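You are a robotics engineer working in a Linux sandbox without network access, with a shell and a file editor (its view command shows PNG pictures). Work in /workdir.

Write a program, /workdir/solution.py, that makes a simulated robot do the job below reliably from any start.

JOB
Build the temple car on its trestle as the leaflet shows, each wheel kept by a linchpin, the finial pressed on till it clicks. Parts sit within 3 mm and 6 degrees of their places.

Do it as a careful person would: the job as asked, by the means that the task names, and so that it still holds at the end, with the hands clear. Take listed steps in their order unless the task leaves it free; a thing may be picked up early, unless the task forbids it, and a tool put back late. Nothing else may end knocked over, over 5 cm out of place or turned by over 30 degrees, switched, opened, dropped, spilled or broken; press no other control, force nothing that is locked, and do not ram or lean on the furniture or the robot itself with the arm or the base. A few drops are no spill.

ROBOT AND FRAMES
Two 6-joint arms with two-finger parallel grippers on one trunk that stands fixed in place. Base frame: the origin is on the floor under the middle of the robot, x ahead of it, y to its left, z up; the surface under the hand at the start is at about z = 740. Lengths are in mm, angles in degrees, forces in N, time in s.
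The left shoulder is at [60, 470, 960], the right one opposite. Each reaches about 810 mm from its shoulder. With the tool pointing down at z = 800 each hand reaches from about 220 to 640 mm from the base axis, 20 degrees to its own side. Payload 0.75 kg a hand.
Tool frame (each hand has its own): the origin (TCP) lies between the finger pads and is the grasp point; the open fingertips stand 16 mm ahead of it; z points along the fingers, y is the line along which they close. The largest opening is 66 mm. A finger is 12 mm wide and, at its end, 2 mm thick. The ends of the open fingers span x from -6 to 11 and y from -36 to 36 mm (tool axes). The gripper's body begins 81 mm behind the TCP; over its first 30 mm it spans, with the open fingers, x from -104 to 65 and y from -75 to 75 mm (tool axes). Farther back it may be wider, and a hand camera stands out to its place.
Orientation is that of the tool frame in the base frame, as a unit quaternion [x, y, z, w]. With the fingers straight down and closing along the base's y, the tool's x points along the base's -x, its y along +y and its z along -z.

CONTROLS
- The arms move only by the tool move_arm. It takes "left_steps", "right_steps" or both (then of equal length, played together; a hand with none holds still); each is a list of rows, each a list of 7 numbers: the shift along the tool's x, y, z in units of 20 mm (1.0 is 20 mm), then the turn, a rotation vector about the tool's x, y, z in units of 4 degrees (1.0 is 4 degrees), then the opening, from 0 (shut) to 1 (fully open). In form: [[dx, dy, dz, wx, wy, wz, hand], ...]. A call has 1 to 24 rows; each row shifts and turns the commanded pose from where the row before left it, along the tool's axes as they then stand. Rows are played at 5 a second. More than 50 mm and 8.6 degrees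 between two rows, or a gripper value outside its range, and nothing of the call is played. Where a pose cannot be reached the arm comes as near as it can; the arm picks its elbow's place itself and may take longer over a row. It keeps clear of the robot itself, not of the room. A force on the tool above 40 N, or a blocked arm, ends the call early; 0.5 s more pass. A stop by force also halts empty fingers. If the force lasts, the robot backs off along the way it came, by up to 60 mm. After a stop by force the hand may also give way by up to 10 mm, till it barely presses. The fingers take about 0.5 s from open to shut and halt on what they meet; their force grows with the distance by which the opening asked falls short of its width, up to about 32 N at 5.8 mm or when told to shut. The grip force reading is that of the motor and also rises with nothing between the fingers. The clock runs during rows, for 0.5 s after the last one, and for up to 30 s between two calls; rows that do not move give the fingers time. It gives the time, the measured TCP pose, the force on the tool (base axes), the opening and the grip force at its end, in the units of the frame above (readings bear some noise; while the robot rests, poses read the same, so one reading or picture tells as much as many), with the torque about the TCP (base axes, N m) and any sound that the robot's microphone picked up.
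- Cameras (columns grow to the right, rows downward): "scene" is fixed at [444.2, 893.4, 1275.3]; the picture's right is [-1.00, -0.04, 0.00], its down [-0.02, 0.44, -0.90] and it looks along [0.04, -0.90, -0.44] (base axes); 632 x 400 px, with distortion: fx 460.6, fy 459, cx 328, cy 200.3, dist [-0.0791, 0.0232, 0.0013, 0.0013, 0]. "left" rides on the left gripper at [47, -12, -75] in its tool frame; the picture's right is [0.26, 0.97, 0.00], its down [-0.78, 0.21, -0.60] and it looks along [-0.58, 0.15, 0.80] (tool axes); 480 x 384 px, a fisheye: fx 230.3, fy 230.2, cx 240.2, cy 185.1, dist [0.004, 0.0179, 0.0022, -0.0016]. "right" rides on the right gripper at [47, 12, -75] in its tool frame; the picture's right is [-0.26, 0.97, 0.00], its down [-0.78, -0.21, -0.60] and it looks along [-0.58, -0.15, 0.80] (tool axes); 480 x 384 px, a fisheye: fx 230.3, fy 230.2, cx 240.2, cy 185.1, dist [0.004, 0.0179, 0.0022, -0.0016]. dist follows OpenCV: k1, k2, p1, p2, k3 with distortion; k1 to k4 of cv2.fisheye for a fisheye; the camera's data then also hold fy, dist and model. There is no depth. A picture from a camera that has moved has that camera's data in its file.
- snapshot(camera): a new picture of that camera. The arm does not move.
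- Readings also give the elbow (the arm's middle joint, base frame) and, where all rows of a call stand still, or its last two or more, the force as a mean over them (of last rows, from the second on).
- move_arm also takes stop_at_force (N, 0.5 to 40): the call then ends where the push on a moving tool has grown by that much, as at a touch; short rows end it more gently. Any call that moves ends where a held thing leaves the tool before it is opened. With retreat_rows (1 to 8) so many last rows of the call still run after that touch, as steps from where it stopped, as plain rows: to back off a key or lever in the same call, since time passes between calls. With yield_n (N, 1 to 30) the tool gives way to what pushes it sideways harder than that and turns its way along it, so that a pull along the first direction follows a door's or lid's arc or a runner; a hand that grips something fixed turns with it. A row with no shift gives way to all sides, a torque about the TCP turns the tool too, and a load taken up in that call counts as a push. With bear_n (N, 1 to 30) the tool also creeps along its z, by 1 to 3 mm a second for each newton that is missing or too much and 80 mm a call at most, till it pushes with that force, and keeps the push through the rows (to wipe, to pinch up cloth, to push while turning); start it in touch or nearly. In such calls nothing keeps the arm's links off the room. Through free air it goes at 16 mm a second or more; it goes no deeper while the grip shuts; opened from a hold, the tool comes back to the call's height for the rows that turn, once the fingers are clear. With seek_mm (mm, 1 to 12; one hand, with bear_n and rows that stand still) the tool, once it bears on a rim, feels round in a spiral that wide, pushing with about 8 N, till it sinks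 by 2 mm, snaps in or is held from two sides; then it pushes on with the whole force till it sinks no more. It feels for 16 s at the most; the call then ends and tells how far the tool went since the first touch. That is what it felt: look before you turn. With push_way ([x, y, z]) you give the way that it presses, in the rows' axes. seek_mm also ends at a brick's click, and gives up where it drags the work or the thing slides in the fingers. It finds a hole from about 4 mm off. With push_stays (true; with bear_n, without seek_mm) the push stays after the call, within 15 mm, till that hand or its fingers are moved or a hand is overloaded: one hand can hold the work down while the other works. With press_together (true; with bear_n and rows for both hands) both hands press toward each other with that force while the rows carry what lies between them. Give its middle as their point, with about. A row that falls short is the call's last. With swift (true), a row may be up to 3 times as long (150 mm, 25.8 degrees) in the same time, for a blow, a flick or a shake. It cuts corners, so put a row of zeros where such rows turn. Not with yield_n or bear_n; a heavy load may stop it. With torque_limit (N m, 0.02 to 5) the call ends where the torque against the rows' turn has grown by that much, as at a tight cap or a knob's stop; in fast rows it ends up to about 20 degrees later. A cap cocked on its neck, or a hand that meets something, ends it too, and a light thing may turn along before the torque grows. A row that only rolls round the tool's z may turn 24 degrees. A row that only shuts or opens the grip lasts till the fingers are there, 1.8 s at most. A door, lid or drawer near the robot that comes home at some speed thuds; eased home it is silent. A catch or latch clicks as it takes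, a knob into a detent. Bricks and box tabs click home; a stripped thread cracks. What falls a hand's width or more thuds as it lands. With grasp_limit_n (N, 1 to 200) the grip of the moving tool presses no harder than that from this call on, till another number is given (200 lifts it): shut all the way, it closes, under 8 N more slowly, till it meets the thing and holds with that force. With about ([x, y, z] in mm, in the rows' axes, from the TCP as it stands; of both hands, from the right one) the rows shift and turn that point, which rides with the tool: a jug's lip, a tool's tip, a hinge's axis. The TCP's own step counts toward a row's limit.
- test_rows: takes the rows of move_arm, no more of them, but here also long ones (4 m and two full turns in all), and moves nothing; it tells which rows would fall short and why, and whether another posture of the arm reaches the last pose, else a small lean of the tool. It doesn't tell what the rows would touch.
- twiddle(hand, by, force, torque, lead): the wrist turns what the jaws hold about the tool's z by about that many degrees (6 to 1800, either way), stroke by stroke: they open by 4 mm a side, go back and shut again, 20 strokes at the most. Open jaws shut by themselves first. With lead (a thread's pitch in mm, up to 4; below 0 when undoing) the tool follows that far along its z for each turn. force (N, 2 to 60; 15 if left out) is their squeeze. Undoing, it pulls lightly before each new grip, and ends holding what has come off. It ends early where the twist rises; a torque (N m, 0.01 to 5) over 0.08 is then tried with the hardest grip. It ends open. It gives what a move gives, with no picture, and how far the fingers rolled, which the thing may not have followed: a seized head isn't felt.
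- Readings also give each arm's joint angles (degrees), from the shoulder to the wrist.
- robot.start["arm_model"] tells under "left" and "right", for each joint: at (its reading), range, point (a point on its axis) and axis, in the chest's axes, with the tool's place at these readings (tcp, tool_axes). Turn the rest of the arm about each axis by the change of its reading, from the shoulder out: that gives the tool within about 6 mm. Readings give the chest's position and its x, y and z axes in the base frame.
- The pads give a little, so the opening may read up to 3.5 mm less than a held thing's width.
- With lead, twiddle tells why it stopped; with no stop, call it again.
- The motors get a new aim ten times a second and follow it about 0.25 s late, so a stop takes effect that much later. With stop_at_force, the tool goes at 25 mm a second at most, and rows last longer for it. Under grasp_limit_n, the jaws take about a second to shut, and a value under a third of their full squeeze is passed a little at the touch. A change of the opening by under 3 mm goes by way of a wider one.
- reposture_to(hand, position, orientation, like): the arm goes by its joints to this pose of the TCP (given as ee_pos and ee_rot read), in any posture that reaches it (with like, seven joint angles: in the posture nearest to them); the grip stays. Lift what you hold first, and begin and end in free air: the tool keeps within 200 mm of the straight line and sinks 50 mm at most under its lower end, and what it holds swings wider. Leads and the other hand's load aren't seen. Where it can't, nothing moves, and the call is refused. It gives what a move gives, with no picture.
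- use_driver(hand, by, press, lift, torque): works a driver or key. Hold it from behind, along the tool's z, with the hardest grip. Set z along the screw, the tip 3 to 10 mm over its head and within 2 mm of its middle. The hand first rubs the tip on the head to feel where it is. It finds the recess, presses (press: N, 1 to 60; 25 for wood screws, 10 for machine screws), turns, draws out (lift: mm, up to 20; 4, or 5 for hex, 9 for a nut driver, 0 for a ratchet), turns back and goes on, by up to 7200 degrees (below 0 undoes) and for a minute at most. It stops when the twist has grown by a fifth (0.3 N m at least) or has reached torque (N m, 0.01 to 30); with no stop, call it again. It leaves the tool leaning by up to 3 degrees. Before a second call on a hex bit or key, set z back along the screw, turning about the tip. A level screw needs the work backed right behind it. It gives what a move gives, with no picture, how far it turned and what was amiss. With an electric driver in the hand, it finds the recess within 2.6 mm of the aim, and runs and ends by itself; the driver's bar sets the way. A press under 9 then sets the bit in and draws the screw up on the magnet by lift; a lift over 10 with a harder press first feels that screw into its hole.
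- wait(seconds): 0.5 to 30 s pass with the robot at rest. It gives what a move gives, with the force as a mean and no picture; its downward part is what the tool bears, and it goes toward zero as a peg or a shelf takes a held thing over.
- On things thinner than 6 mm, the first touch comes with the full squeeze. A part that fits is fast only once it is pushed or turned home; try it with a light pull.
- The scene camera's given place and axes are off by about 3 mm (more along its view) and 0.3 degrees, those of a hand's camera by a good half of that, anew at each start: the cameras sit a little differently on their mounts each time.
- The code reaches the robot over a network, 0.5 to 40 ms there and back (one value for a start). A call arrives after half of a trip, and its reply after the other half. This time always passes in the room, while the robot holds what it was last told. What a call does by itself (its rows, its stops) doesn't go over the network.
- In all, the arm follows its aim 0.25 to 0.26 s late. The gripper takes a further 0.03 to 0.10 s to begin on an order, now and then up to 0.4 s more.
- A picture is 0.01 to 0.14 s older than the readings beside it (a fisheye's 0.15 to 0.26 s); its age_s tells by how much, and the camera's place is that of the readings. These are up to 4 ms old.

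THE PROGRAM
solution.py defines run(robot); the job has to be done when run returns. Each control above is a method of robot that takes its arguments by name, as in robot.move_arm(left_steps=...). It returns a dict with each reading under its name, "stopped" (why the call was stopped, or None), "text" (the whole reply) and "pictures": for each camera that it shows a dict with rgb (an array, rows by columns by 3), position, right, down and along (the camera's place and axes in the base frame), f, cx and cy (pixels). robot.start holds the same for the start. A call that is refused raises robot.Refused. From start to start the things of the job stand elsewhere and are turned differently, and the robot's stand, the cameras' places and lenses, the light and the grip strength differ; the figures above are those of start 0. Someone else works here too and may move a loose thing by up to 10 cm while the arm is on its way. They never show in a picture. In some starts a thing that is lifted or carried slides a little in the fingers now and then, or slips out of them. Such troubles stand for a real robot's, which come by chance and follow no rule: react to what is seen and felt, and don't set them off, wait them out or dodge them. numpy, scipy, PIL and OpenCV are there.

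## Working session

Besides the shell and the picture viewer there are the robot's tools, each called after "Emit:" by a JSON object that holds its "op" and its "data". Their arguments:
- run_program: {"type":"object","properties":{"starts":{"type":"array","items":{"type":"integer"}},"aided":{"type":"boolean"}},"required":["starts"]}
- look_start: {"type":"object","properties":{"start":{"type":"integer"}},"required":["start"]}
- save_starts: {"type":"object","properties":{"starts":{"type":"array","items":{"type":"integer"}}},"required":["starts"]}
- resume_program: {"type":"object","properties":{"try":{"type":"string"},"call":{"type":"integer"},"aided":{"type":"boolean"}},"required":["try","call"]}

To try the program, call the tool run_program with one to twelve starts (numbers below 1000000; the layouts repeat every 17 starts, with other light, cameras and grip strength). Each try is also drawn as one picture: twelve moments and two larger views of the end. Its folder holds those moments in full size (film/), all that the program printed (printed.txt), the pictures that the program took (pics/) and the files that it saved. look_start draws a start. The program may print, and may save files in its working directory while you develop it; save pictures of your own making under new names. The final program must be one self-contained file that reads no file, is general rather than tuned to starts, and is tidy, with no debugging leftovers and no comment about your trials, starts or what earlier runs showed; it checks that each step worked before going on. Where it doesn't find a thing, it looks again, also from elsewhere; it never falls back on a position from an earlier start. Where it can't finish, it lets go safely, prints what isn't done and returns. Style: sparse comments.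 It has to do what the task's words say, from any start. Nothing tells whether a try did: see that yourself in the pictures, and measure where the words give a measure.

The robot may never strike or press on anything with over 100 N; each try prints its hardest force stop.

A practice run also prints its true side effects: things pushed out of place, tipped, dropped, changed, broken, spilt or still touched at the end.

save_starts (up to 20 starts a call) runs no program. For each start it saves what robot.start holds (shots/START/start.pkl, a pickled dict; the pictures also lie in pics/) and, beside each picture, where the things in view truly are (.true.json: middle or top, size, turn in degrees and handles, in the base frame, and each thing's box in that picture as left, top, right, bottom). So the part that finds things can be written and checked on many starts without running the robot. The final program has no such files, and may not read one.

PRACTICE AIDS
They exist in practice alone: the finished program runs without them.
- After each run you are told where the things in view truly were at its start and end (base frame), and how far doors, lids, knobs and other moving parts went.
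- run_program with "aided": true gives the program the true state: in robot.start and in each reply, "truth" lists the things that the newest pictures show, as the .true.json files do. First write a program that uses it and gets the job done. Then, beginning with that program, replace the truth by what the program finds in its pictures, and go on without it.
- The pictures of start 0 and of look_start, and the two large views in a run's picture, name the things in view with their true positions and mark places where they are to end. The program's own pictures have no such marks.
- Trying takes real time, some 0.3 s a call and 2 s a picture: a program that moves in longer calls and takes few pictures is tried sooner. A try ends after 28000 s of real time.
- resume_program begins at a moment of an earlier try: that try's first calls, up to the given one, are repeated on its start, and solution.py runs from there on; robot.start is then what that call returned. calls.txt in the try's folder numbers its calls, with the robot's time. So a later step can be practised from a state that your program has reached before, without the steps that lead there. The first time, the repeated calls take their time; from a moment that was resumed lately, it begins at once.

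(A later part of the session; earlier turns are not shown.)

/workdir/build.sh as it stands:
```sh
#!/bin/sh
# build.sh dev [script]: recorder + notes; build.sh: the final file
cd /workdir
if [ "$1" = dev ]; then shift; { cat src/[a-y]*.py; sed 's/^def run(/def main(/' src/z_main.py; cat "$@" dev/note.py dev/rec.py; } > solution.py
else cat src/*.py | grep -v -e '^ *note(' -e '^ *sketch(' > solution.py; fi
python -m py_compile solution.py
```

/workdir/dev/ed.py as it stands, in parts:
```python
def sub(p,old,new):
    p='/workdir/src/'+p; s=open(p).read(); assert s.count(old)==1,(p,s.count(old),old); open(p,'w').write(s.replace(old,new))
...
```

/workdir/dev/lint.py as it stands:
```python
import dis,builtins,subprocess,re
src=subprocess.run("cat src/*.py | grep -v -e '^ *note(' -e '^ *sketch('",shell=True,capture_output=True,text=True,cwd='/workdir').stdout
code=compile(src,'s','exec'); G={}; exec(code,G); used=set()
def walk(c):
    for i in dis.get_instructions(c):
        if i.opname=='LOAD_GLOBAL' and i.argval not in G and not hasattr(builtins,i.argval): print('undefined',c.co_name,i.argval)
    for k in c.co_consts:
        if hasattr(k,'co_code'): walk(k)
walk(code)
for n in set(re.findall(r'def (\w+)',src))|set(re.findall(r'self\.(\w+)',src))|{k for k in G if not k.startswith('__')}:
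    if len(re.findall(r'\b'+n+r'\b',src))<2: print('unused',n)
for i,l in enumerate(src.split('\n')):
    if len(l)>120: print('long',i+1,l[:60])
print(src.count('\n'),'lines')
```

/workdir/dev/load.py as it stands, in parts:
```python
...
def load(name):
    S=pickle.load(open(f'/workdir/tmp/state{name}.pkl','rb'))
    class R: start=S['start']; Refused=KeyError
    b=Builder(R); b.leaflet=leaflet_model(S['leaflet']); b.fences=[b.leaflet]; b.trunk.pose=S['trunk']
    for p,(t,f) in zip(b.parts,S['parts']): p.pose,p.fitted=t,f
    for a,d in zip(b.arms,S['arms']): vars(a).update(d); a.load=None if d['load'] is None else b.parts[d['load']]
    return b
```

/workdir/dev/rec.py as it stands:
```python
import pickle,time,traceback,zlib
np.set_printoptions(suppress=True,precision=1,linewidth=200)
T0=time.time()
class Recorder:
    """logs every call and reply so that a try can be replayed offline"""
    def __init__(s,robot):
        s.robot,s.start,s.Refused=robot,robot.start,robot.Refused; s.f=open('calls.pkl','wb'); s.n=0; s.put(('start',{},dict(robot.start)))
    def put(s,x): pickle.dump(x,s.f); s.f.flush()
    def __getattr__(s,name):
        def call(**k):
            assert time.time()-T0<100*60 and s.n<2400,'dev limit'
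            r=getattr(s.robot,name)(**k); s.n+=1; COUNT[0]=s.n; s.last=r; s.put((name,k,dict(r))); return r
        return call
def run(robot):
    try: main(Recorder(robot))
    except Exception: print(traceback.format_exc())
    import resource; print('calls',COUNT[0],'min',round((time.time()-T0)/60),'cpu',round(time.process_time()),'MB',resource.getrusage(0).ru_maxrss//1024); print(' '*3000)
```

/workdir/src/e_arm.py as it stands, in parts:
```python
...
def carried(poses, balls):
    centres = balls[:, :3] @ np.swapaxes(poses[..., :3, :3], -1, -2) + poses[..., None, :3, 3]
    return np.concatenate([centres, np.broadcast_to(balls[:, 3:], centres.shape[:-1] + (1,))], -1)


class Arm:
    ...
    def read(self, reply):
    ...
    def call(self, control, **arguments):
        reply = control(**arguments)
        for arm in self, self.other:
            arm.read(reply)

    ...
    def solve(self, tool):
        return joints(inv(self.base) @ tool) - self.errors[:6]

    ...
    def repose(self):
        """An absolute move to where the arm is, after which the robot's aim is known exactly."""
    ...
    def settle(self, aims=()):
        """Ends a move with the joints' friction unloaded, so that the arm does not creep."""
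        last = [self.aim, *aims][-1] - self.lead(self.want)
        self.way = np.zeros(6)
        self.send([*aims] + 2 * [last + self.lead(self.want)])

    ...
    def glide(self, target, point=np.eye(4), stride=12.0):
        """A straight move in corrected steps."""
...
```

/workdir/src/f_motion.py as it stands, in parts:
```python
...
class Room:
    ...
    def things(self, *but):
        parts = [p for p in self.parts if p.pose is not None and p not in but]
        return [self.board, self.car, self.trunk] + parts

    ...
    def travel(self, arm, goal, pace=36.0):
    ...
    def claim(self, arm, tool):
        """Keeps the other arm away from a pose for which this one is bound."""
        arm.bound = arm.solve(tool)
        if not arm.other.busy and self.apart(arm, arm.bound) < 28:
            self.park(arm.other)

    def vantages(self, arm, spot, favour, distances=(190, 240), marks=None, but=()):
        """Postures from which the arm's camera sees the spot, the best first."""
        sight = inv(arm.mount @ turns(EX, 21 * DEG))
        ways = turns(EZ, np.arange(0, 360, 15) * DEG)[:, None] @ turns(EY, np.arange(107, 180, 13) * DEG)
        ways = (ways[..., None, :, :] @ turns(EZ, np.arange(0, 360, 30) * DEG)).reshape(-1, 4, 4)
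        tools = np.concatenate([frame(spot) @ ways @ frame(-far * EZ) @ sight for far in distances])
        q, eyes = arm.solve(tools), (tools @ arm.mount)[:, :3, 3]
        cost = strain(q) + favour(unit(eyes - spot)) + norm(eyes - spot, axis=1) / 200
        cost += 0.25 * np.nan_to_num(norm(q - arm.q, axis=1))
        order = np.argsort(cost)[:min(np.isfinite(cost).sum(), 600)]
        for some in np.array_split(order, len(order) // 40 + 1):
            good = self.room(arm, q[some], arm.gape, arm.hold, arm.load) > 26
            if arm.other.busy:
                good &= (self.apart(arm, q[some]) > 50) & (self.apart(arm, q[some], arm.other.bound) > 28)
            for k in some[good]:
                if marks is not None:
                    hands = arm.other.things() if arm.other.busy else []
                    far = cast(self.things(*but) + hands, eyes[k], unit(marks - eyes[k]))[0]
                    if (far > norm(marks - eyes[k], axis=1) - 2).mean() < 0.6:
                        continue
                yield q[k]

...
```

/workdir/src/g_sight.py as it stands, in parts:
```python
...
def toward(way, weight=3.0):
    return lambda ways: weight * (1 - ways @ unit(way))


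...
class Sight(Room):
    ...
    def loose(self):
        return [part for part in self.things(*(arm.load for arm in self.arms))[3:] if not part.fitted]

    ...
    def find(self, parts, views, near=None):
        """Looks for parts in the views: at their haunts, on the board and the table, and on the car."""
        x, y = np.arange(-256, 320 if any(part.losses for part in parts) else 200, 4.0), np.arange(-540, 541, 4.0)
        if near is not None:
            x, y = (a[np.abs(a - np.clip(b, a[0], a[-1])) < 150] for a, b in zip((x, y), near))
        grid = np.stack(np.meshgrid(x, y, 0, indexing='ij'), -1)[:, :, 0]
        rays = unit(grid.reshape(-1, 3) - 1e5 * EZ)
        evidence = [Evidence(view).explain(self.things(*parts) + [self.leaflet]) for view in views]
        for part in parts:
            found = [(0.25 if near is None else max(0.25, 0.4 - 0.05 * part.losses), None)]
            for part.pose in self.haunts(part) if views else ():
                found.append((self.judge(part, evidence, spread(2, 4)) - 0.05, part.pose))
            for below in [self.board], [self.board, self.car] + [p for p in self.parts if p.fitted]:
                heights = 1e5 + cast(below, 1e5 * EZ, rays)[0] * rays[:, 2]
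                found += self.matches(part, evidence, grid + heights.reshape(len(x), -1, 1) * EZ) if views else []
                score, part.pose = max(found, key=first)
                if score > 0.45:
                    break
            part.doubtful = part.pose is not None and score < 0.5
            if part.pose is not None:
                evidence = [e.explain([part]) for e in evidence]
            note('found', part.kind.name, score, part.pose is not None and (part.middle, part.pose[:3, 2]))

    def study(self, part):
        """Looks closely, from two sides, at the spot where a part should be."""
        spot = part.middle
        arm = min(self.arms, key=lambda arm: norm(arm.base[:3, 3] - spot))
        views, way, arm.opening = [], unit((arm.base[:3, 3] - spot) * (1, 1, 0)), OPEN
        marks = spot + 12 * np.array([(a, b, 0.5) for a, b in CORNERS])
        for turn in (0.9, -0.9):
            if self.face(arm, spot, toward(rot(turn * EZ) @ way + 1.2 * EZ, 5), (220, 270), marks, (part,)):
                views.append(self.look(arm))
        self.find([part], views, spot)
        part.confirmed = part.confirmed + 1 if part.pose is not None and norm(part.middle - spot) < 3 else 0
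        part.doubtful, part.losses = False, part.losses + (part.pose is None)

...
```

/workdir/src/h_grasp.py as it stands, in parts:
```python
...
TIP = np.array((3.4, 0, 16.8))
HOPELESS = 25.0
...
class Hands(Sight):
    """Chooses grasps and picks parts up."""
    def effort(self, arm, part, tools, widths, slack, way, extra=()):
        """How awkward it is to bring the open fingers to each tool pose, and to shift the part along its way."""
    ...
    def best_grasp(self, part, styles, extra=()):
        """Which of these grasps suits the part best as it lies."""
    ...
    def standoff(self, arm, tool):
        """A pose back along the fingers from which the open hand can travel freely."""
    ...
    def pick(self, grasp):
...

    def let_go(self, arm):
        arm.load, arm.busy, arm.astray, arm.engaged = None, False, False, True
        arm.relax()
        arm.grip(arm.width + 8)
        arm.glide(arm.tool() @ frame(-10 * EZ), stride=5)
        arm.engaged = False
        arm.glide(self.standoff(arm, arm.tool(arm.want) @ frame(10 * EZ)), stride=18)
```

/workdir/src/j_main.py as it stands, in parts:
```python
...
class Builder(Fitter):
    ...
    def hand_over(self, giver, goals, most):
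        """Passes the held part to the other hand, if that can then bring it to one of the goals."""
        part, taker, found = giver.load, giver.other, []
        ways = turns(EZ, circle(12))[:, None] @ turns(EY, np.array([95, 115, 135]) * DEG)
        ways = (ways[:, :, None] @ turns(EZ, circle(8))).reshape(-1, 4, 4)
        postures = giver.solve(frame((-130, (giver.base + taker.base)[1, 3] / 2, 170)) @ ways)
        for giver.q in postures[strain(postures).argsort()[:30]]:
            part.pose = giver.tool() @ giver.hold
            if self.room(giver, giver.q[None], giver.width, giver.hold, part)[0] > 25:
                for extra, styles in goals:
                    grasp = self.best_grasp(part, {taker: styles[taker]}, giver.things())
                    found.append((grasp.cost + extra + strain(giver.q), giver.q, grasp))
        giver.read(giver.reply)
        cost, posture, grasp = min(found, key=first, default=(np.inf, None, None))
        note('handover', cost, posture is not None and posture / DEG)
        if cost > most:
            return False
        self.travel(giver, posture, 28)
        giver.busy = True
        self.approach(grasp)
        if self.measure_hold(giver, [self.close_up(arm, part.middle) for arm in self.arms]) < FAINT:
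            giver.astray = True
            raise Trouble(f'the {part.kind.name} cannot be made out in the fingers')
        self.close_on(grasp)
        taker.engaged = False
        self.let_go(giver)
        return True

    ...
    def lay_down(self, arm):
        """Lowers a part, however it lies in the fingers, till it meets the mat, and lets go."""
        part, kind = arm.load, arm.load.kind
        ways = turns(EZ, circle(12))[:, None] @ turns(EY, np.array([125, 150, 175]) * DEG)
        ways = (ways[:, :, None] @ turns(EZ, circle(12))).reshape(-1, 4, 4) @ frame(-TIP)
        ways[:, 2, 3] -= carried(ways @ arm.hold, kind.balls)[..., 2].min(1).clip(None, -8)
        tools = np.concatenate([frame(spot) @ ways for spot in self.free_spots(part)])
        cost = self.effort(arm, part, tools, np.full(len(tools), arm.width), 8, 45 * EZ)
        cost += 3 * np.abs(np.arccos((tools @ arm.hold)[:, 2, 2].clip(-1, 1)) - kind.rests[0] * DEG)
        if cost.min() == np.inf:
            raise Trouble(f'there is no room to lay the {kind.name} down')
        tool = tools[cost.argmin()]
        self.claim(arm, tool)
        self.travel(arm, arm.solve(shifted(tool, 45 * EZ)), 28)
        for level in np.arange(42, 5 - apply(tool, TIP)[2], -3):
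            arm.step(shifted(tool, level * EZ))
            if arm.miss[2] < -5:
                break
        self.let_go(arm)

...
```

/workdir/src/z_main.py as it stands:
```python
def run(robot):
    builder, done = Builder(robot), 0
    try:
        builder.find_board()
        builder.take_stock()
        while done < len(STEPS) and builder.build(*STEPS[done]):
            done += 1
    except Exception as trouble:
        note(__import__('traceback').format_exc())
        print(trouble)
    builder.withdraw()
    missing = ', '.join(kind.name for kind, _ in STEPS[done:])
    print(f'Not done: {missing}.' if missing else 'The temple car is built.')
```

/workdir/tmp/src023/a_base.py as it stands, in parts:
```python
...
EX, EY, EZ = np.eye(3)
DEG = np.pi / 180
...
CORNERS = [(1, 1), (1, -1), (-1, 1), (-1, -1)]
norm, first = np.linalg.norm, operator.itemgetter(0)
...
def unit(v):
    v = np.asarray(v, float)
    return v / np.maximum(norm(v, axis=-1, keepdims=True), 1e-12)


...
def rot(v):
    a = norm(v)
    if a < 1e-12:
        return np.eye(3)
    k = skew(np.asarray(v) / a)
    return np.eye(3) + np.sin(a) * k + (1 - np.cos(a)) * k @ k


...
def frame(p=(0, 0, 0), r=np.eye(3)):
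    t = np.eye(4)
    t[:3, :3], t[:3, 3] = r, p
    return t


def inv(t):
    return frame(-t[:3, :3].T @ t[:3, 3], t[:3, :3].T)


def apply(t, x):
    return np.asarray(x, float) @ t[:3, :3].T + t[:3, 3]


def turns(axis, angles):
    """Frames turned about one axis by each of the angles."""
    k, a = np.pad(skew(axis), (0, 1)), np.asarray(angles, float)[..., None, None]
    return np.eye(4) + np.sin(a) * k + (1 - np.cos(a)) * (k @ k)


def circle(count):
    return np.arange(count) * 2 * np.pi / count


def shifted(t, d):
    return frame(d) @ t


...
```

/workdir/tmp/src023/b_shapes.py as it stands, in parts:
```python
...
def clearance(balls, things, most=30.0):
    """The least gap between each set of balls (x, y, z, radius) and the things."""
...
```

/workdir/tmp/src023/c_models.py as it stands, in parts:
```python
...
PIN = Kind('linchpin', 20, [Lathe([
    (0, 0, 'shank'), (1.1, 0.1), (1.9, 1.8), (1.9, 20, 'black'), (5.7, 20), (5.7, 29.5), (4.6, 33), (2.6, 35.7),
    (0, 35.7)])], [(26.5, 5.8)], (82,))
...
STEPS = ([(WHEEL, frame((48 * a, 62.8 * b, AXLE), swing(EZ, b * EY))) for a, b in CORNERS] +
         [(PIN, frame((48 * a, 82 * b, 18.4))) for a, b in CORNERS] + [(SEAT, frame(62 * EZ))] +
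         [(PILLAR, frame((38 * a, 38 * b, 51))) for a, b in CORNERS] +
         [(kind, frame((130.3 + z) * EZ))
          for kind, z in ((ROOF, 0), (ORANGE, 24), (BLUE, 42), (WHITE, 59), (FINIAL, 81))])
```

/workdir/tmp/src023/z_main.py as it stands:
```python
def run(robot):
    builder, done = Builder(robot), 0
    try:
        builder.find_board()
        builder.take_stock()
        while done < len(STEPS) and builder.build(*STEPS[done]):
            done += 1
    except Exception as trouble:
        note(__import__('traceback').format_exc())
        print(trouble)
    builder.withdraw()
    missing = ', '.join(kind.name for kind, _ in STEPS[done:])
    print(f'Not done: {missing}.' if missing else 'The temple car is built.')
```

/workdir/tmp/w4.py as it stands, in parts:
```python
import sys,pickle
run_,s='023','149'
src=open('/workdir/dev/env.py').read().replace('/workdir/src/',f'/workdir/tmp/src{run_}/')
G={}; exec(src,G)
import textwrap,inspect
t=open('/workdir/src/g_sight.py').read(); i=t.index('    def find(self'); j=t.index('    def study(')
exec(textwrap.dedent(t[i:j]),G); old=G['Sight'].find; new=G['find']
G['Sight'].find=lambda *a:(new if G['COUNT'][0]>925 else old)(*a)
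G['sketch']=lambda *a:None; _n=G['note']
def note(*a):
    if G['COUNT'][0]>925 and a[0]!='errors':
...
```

```bash
cd /workdir && sleep 20; cat tmp/w4.txt | tail -5; pgrep -fa w4.py; cat src/dd_find.py; grep -n "def cast" -A32 src/b_shapes.py
```

```text
                ~~~~~~~~~~~~~~~~~~~~~~~~~~~~~~~~~~~~~~~~~~~~~~~~^^^^^^^^^^
KeyError: 'right'

'right'
ended 953 AssertionError((953, 'move_arm', 'snapshot'))
class Evidence:
    """How much better each paint explains the pixels of a view than what is known to be there."""

    def __init__(self, view):
        self.view = view
        seen = tone(cv2.resize(view.rgb, view.size // 2, interpolation=cv2.INTER_AREA)) / 0.035
        light, glare = np.mgrid[0.35:1.2:9j, 0:0.72:7j].reshape(2, -1, 1)
        looks = tone(np.minimum(np.hypot(PALETTE[:, None] * light, glare * (1, 1.05, 1.2)), view.ceiling)) / 0.035
        odd = (4 * (light - 0.85) ** 2 + 3 * glare ** 2).ravel()
        cost = np.array([(cdist(seen.reshape(-1, 3), look, 'sqeuclidean') / 2 + odd).min(1) for look in looks])
        ring = np.uint8(np.rint(np.hypot(*np.mgrid[-4:5, -4:5])) == 4)
        pit = np.clip(1.5 * (cv2.erode(seen[..., 0], ring) - seen[..., 0] - 1), 0, 4).ravel()
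        pale, dark = [PAINT['mat'], PAINT['white']], PALETTE.max(1) < 0.3
        cost[pale], cost[dark] = np.maximum(cost[pale].min(0), pit), np.minimum(cost[dark].min(0), 5 - 1.2 * pit)
        cost[PAINT['none']] = cost[[PAINT[name] for name in ('white', 'black', 'table')]].min(0, initial=1.5)
        self.cost = np.minimum(cost, 5).astype(np.float32).reshape((-1,) + seen.shape[:2])
        v, u = np.indices(seen.shape[:2]) * 2 + 0.5
        self.rays = view.rays(np.dstack([u, v]))
        self.known, self.depth = np.full(u.shape, 4, np.float32), np.full(u.shape, 1e4, np.float32)

    def explain(self, things):
        far, paint = (a.reshape(self.depth.shape) for a in cast(things, self.view.pose[:3, 3], self.rays)[:2])
        paint[far > np.where(self.depth < 1e4, self.depth, np.inf)] = -1
        self.depth = np.minimum(self.depth, far).astype(np.float32)
        for p in np.unique(paint[paint >= 0]):
            near = cv2.dilate(np.uint8(paint == p), None) > 0
            self.known[near] = np.minimum(self.known[near], self.cost[p][near])
        return self

    def odds(self, x, paints):
        """The odds for the paints at the points x, and whether the view shows these points."""
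        uv = self.view.pixels(x)
        half = (uv - 0.5) / 2
        shown = self.view.shows(uv) & (lookup(self.depth, half) > norm(x - self.view.pose[:3, 3], axis=-1) - 6)
        odds = np.zeros(shown.shape)
        for p in np.unique(paints):
            odds[..., paints == p] = lookup(np.clip(self.known - self.cost[p], -2, 2) / 2, half[..., paints == p, :])
        return odds * shown, shown

    def rate(self, kind, poses, count=None):
        """Summed odds and visible area of a part in each of the poses."""
        turn = poses[:, :3, :3].swapaxes(1, 2)
        x = kind.skin[:count] @ turn + poses[:, None, :3, 3]
        to = self.view.pose[:3, 3] - x
        area = np.maximum((kind.normals[:count] @ turn * to).sum(2), 0) * 250 / np.maximum((to * to).sum(2), 150 ** 2)
        odds, shown = self.odds(x, kind.paints[:count])
        area *= kind.weights[:count]
        return 4 * np.array([(area * odds).mean(1), (area * shown).mean(1)])


def resting(kind, spots, turn):
    """Poses with these turns in which a part lies on the spots."""
    poses = turn.copy()
    poses[:, :3, 3] = spots - turn[:, :3, :3] @ kind.middle * (1, 1, 0)
    poses[:, 2, 3] -= (turn[:, 2, :3] @ kind.skin.T).min(1)
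    return poses


def likely_spots(kind, evidence, ground):
    """Spots on a grid of the ground over which the views show the paints of a part, the best first."""
    top = resting(kind, np.zeros(3), turns(EY, [kind.rests[0] * DEG]))[0]
    up, score = (kind.normals @ top[2, :3] > 0.3) & (kind.weights > 0.5), 0
    for p in np.unique(kind.paints[up]):
        patch = apply(top, kind.skin[up & (kind.paints == p)])
        x, votes, seen = ground + np.median(patch[:, 2]) * EZ, 0, 0.6
        for e in evidence:
            odds, shown = e.odds(x[:, :, None], np.array([p]))
            weight = (300 / norm(x - e.view.pose[:3, 3], axis=2)) ** 2
            votes, seen = votes + weight * odds[..., 0].clip(-0.5), seen + weight * shown[..., 0]
        score += len(patch) ** 0.25 * cv2.GaussianBlur(votes / seen, (0, 0), 0.15 * patch[:, :2].std() + 0.3)
    peaks = (score == cv2.dilate(score, np.ones((9, 9)))) & (seen > 1)
    return ground[peaks][np.argsort(-score[peaks])]


def likely_pose(kind, evidence, spot, tilt, slope, leaning):
    """Searches the poses near a spot and a resting tilt on a slope for the one that the colours favour."""
    rng, count = np.random.default_rng(0), 500
    free = np.array([1, 1, 0, 0, 0, not slope.any()]).clip(leaning)
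    spin = rng.uniform(0, 2 * np.pi, (2, count))
    turn = frame(r=rot(slope)) @ turns(EZ, spin[0]) @ turns(EY, tilt * DEG + leaning * rng.normal(0, 30 * DEG, count))
    spots = spot + rng.normal(size=(count, 3)) * (4 + 0.15 * kind.size) * free[:3]
    poses, centre = resting(kind, spots, turn @ turns(EZ, spin[1] if kind is ROOF else -spin[0])), frame(kind.middle)
    for scale in (4, 3, 2, 1.4, 1, 0):
        score = sum(e.rate(kind, poses, 100 if scale > 2 else None)[0] for e in evidence)
        best = poses[np.argsort(-score)[:8]]
        poses, noise = np.repeat(best @ centre, 15, 0), rng.normal(0, scale, (120, 6)) * free
        poses[:, :3, 3] += 0.6 * noise[:, :3]
        poses[:, :3, :3] = Rotation.from_rotvec(noise[:, 3:] * 1.2 / kind.size).as_matrix() @ poses[:, :3, :3]
        poses = np.concatenate([best, poses @ inv(centre)])
    return best[0]


29:    def cast(self, o, d):
30-        nr, nz = self.nr, self.nz
31-        c0 = nr * self.r[:-1] + nz * (self.z[:-1] - o[2])
32-        c1 = -nz * d[:, 2:]
33-        dd, od, oo = (d[:, :2] ** 2).sum(1)[:, None], (d[:, :2] @ o[:2])[:, None], o[:2] @ o[:2]
34-        a, b, c = nr ** 2 * dd - c1 ** 2, nr ** 2 * od - c0 * c1, nr ** 2 * oo - c0 ** 2
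35-        with np.errstate(all='ignore'):
36-            root = np.where(np.abs(nr) < 1e-6, 0, np.sqrt(b * b - a * c))
37-            t = (-b - np.sign(nr) * root) / a
38-            r = np.sqrt(dd * t * t + 2 * od * t + oo) - self.r[:-1]
39-            z = o[2] + t * d[:, 2:] - self.z[:-1]
40-            s = (r * self.dr + z * self.dz) / self.length ** 2
41-            t = np.where((t > 0) & (s >= 0) & (s <= 1) & (np.abs(r * nr + z * nz) < 1e-3), t, np.inf)
42-        k, t = t.argmin(1), t.min(1)
43-        out = unit(o[:2] + np.minimum(t, 1e5)[:, None] * d[:, :2])
44-        return t, self.paint[k], np.c_[out * nr[k, None], nz[k]]
45-
46-    def edges(self, o, pitch):
47-        step = pitch * norm(o - self.middle)
48-        far, way = np.hypot(*o[:2]) + 1e-9, np.arctan2(o[1], o[0])
49-        lean = self.nz * (o[2] - self.z[:-1]) - self.nr * self.r[:-1]
50-        points, tangents = [np.zeros((0, 3))], [np.zeros((0, 3))]
51-        for k in np.flatnonzero(self.r > 0.3):
52-            i, j = max(k - 1, 0), min(k, len(lean) - 1)
53-            count = max(8, int(2 * np.pi * self.r[k] / step))
54-            a = (np.arange(count) + 0.37 * k) * 2 * np.pi / count
55-            seen = self.nr[[i, j], None] * far * np.cos(a) + lean[[i, j], None] > 0
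56-            marked = i == j or self.paint[i] != self.paint[j] or \
57-                self.nr[i] * self.nr[j] + self.nz[i] * self.nz[j] < 0.3
58-            a = a[seen.any(0) if marked else seen[0] != seen[1]] + way
59-            points.append(np.c_[self.r[k] * np.cos(a), self.r[k] * np.sin(a), 0 * a + self.z[k]])
60-            tangents.append(np.c_[-np.sin(a), np.cos(a), 0 * a])
61-        for k in np.flatnonzero(np.abs(lean) < np.abs(self.nr) * far):
--
95:    def cast(self, o, d):
96-        slope = d @ self.normal.T
97-        with np.errstate(all='ignore'):
98-            t = (self.level - self.normal @ o) / slope
99-        enter, leave = np.where(slope < 0, t, -np.inf), np.where(slope >= 0, t, np.inf).min(1)
100-        k, t = enter.argmax(1), enter.max(1)
101-        return np.where((t > 0) & (t < leave), t, np.inf), self.paint[k], self.normal[k]
102-
103-    def edges(self, o, pitch):
104-        step = 1.5 * pitch * max(norm(o - self.middle), self.radius)
105-        seen = self.normal @ o > self.level
106-        points, tangents = [np.zeros((0, 3))], [np.zeros((0, 3))]
107-        for (a, b), i, j in self.lines:
108-            count = int(norm(b - a) / step + 0.5)
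109-            if count and (seen[i] or seen[j]):
110-                points.append(a + (np.arange(count)[:, None] + 0.5) / count * (b - a))
111-                tangents.append(np.tile(unit(b - a), (count, 1)))
112-        return np.vstack(points), np.vstack(tangents)
113-
114-    def distance(self, x):
115-        q = self.normal @ x.T - self.level[:, None]
116-        return norm(np.maximum(q, 0), axis=0) + np.minimum(q.max(0), 0)
117-
118-
119-class CrossHole(Lathe):
120-    """The mouth of an upright hole in a round bar that runs along y."""
121-
122-    def __init__(self, bore, bar, at):
123-        super().__init__([(bore, bar + 0.02, 'hole'), (0, bar + 0.02)], at)
124-        self.bar = bar
125-
126-    def edges(self, o, pitch):
127-        points, tangents = super().edges(o, pitch / 2)
--
144:def cast(things, eye, rays):
145-    """Distance, paint and surface normal of the first thing on each ray."""
146-    far, paint, normal = np.full(len(rays), np.inf), np.zeros(len(rays), int), np.tile(EZ, (len(rays), 1))
147-    for thing in things:
148-        for shape in thing.solids:
149-            at = thing.pose @ shape.at
150-            to = apply(at, shape.middle) - eye
151-            gap = to @ to - shape.radius ** 2
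152-            k = np.flatnonzero(rays @ to > np.sqrt(gap)) if gap > 0 else np.arange(len(rays))
153-            if len(k):
154-                t, p, m = shape.cast((eye - at[:3, 3]) @ at[:3, :3], rays[k] @ at[:3, :3])
155-                hit = t < far[k]
156-                k = k[hit]
157-                far[k], paint[k], normal[k] = t[hit], p[hit], m[hit] @ at[:3, :3].T
158-    return far, paint, normal
159-
160-
161-def clearance(balls, things, most=30.0):
162-    """The least gap between each set of balls (x, y, z, radius) and the things."""
163-    flat = balls.reshape(-1, 4)
164-    centres, reach = np.ascontiguousarray(flat[:, :3].T, np.float32), np.float32(flat[:, 3] + most)
165-    bounds, gap = np.vstack([centres - reach, -centres - reach]), np.full(len(flat), most)
166-    extent = bounds.min(1, initial=np.inf)
167-    for thing in things:
168-        for shape in thing.solids:
169-            at = thing.pose @ shape.at
170-            box = np.float32(apply(at, shape.corners))
171-            box = np.concatenate([box.max(0), -box.min(0)])
172-            if (extent < box).all():
173-                k = np.flatnonzero((bounds < box[:, None]).all(0))
174-                gap[k] = np.minimum(gap[k], shape.distance(apply(inv(at), flat[k, :3])) - flat[k, 3])
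175-    return gap.reshape(balls.shape[:-1]).min(-1)
176-
```

```bash
cd /workdir && grep -E "^[0-9]+ " tmp/w4.txt | head
```

```text
929 found white dome 0.40 False
949 leaflet 24.76 [176.0 228.0 -18.0]
949 found white dome 1.00 ([230.2 -187.1 -6.9] [-0.0 -0.0 -1.0])
949 TROUBLE
951 Traceback (most recent call last):
```

```bash
cd /workdir && python - <<'EOF'
exec(open('dev/ed.py').read())
sub('a_base.py','''def shifted(t, d):''','''def attitudes(headings, tilts, rolls):
    """Frames whose z is tilted from the upright by so many degrees, in all headings and rolls."""
    tilted = turns(EZ, circle(headings))[:, None] @ turns(EY, np.array(tilts) * DEG)
    return (tilted[:, :, None] @ turns(EZ, circle(rolls))).reshape(-1, 4, 4)


def shifted(t, d):''')
sub('f_motion.py','''        sight = inv(arm.mount @ turns(EX, 21 * DEG))
        ways = turns(EZ, np.arange(0, 360, 15) * DEG)[:, None] @ turns(EY, np.arange(107, 180, 13) * DEG)
        ways = (ways[..., None, :, :] @ turns(EZ, np.arange(0, 360, 30) * DEG)).reshape(-1, 4, 4)
''','''        sight, ways = inv(arm.mount @ turns(EX, 21 * DEG)), attitudes(24, range(107, 180, 13), 12)
''')
sub('f_motion.py','''(far > norm(marks - eyes[k], axis=1) - 2).mean() < 0.6:''','''(far > norm(marks - eyes[k], axis=1) - 2).sum() < 0.6 * len(marks):''')
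sub('j_main.py','''        ways = turns(EZ, circle(12))[:, None] @ turns(EY, np.array([95, 115, 135]) * DEG)
        ways = (ways[:, :, None] @ turns(EZ, circle(8))).reshape(-1, 4, 4)
''','''        ways = attitudes(12, (95, 115, 135), 8)
''')
sub('j_main.py','''        ways = turns(EZ, circle(12))[:, None] @ turns(EY, np.array([125, 150, 175]) * DEG)
        ways = (ways[:, :, None] @ turns(EZ, circle(12))).reshape(-1, 4, 4) @ frame(-TIP)
''','''        ways = attitudes(12, (125, 150, 175), 12) @ frame(-TIP)
''')
sub('g_sight.py','''        marks = spot + 12 * np.array([(a, b, 0.5) for a, b in CORNERS])
''','''        marks = spot + min(part.kind.radius, 12) * np.array([(a, b, 0.5) for a, b in CORNERS])
        marks = marks[clearance(np.c_[marks, np.ones(4)][:, None], self.things(part)) > 0]
''')
sub('h_grasp.py','''    def let_go(self, arm):''','''    def shove(self, part):
        """Pushes a part that no grasp gets at into the open, with the fingers shut."""
        pose, styles, found = part.pose, self.styles(part), []
        tips = attitudes(12, (130, 150, 170), 12) @ frame(-TIP)
        for way in turns(EZ, circle(24))[:, :3, 0]:
            path = np.array([shifted(pose, far * way + 2 * EZ) for far in (8, 16, 24, 32)])
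            if clearance(carried(path, part.kind.balls), self.things(part)).min() > -2:
                part.pose = shifted(pose, 30 * way)
                then, part.pose = self.best_grasp(part, styles).cost, pose
                behind = 12 - ((apply(pose, part.kind.skin) - part.middle) @ way).min()
                tools, stroke = frame(part.middle - behind * way + 2 * EZ) @ tips, (behind + 26) * way
                for arm in self.arms:
                    cost = then + self.effort(arm, part, tools, np.full(len(tools), 2), 0, [stroke / 2, stroke])
                    found.append((cost.min(), arm, tools[cost.argmin()], stroke))
        cost, arm, tool, stroke = min(found, key=first, default=(np.inf, *3 * [None]))
        note('shove', part.kind.name, cost, stroke, tool is not None and tool[:3, 2])
        if cost < HOPELESS:
            arm.opening = 2
            self.claim(arm, shifted(tool, stroke))
            self.travel(arm, arm.solve(self.standoff(arm, tool)))
            arm.engaged = True
            for target in tool, shifted(tool, stroke), shifted(tool, 0.9 * stroke) @ frame(-45 * EZ):
                arm.glide(target, stride=7)
            arm.engaged = False

    def let_go(self, arm):''')
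sub('j_main.py','''            for part in parts:
                part.doubtful = True
''','''            for part in parts:
                part.doubtful = True
            if parts[0].confirmed:
                self.shove(parts[0])
''')
EOF
cat > tmp/w5.py <<'EOF'
exec(open('/workdir/dev/load.py').read())
b=load('023_147')
for a in b.arms: a.bound=a.q
p=[p for p in b.loose() if p.kind is PIN][0]; print(p.middle,p.pose[:3,2])
b.travel=lambda *a:(_ for _ in ()).throw(SystemExit); b.park=lambda a:None
t=time.time()
try: b.shove(p)
except SystemExit: pass
print(time.time()-t)
spot=p.middle; arm=b.arms[1]; way=unit((arm.base[:3, 3] - spot) * (1, 1, 0))
marks = spot + min(p.kind.radius, 12) * np.array([(a, c, 0.5) for a, c in CORNERS])
marks = marks[clearance(np.c_[marks, np.ones(4)][:, None], b.things(p)) > 0]; print(marks)
for m in marks,marks[:0]:
  for turn in (.9,-.9):
    q=next(b.vantages(arm,spot,toward(rot(turn * EZ) @ way + 1.2 * EZ, 5), (220, 270), m, (p,)),None); print(q is not None and ((arm.tool(q)@arm.mount)[:3,3]-spot).round())
EOF
python tmp/w5.py
```

```text
[ -14.3  -203.8     4.91] [ 0.11 -0.98  0.14]
0 shove linchpin 5.14 [-14.2 -52.8 0.0] [-0.2 0.1 -1.0]
0.7328784465789795
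[[  -8.6  -198.1     7.76]
 [  -8.6  -209.5     7.76]
 [ -20.   -198.1     7.76]
 [ -20.   -209.5     7.76]]
[ -32. -119.  182.]
[-31.  -0. 218.]
[ -32. -119.  182.]
[-161.    0.  150.]
```

```bash
cd /workdir && python - <<'EOF'
exec(open('dev/ed.py').read())
sub('h_grasp.py','''            if clearance(carried(path, part.kind.balls), self.things(part)).min() > -2:
                part.pose = shifted(pose, 30 * way)
                then, part.pose = self.best_grasp(part, styles).cost, pose
''','''            if (gap := clearance(carried(path, part.kind.balls), self.things(part), 1.0).min()) > -2:
                part.pose = shifted(pose, 30 * way)
                then, part.pose = self.best_grasp(part, styles).cost - 2 * gap, pose
''')
EOF
python tmp/w5.py | head -3; python dev/lint.py
cat > tmp/drop3.py <<'EOF'

_main=main
def main(robot):
    seed=int(abs(robot.start['left_force'][0]*1000+robot.start['right_force'][1]*100+robot.start['left_ee_pos'][0]*10+robot.start['right_force'][2]*10)); rng=np.random.default_rng(seed)
    STEPS[:]=STEPS[2:8]+STEPS[9:11]; todo=[2,3,4,5,6,7]; pick=Hands.pick
    def f(w,grasp):
        n=sum(p.fitted for p in w.parts); arm=grasp.arm
        pick(w,grasp)
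        if n in todo and arm.load.kind is STEPS[n][0]:
            todo.remove(n); m=arm.load.middle; pin=arm.load.kind is PIN
            if pin: to=np.array((-35+rng.choice((-1,1))*rng.uniform(16,24),np.sign(m[1])*rng.uniform(160,205),45))
            else: to=np.array((rng.uniform(-10,35),np.sign(m[1])*rng.uniform(160,205),m[2]+10))
            try: w.travel(arm,arm.solve(shifted(arm.tool(),to-m)),28)
            except Trouble: arm.astray=False
            note('DROP',arm.load.kind.name,arm.load.middle)
            o=min(1,(arm.width+10)/66)
            arm.call(arm.robot.move_arm,**{arm.name+'_steps':[[0]*6+[o]]*3+[[0,0,-1,0,0,0,o]]*2+[[0]*7]*3}); arm.repose(); arm.settle()
    Hands.pick=f
    _main(robot)
EOF
(python tmp/c1.py 27 > tmp/f27.txt 2>&1 &); python tmp/c1.py 18 > tmp/f18.txt 2>&1; sleep 15; for f in 18 27; do grep -c "placed" tmp/f$f.txt; grep -v -E "^[0-9]+ " tmp/f$f.txt | head -5; done
```

```text
[ -14.3  -203.8     4.91] [ 0.11 -0.98  0.14]
0 shove linchpin 4.69 [-0.0 -55.6 0.0] [-0.2 0.1 -1.0]
0.6959483623504639
1860 lines
19
   FAKE: released lotus seat [-160.01   30.1    16.46] gap -0.8
The temple car is built.
cpu 271.19664573669434
18
The temple car is built.
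cpu 238.39828038215637
```

```bash
cd /workdir && cp -r src tmp/src024 && ./build.sh dev tmp/drop3.py
```

```text
(no output)
```

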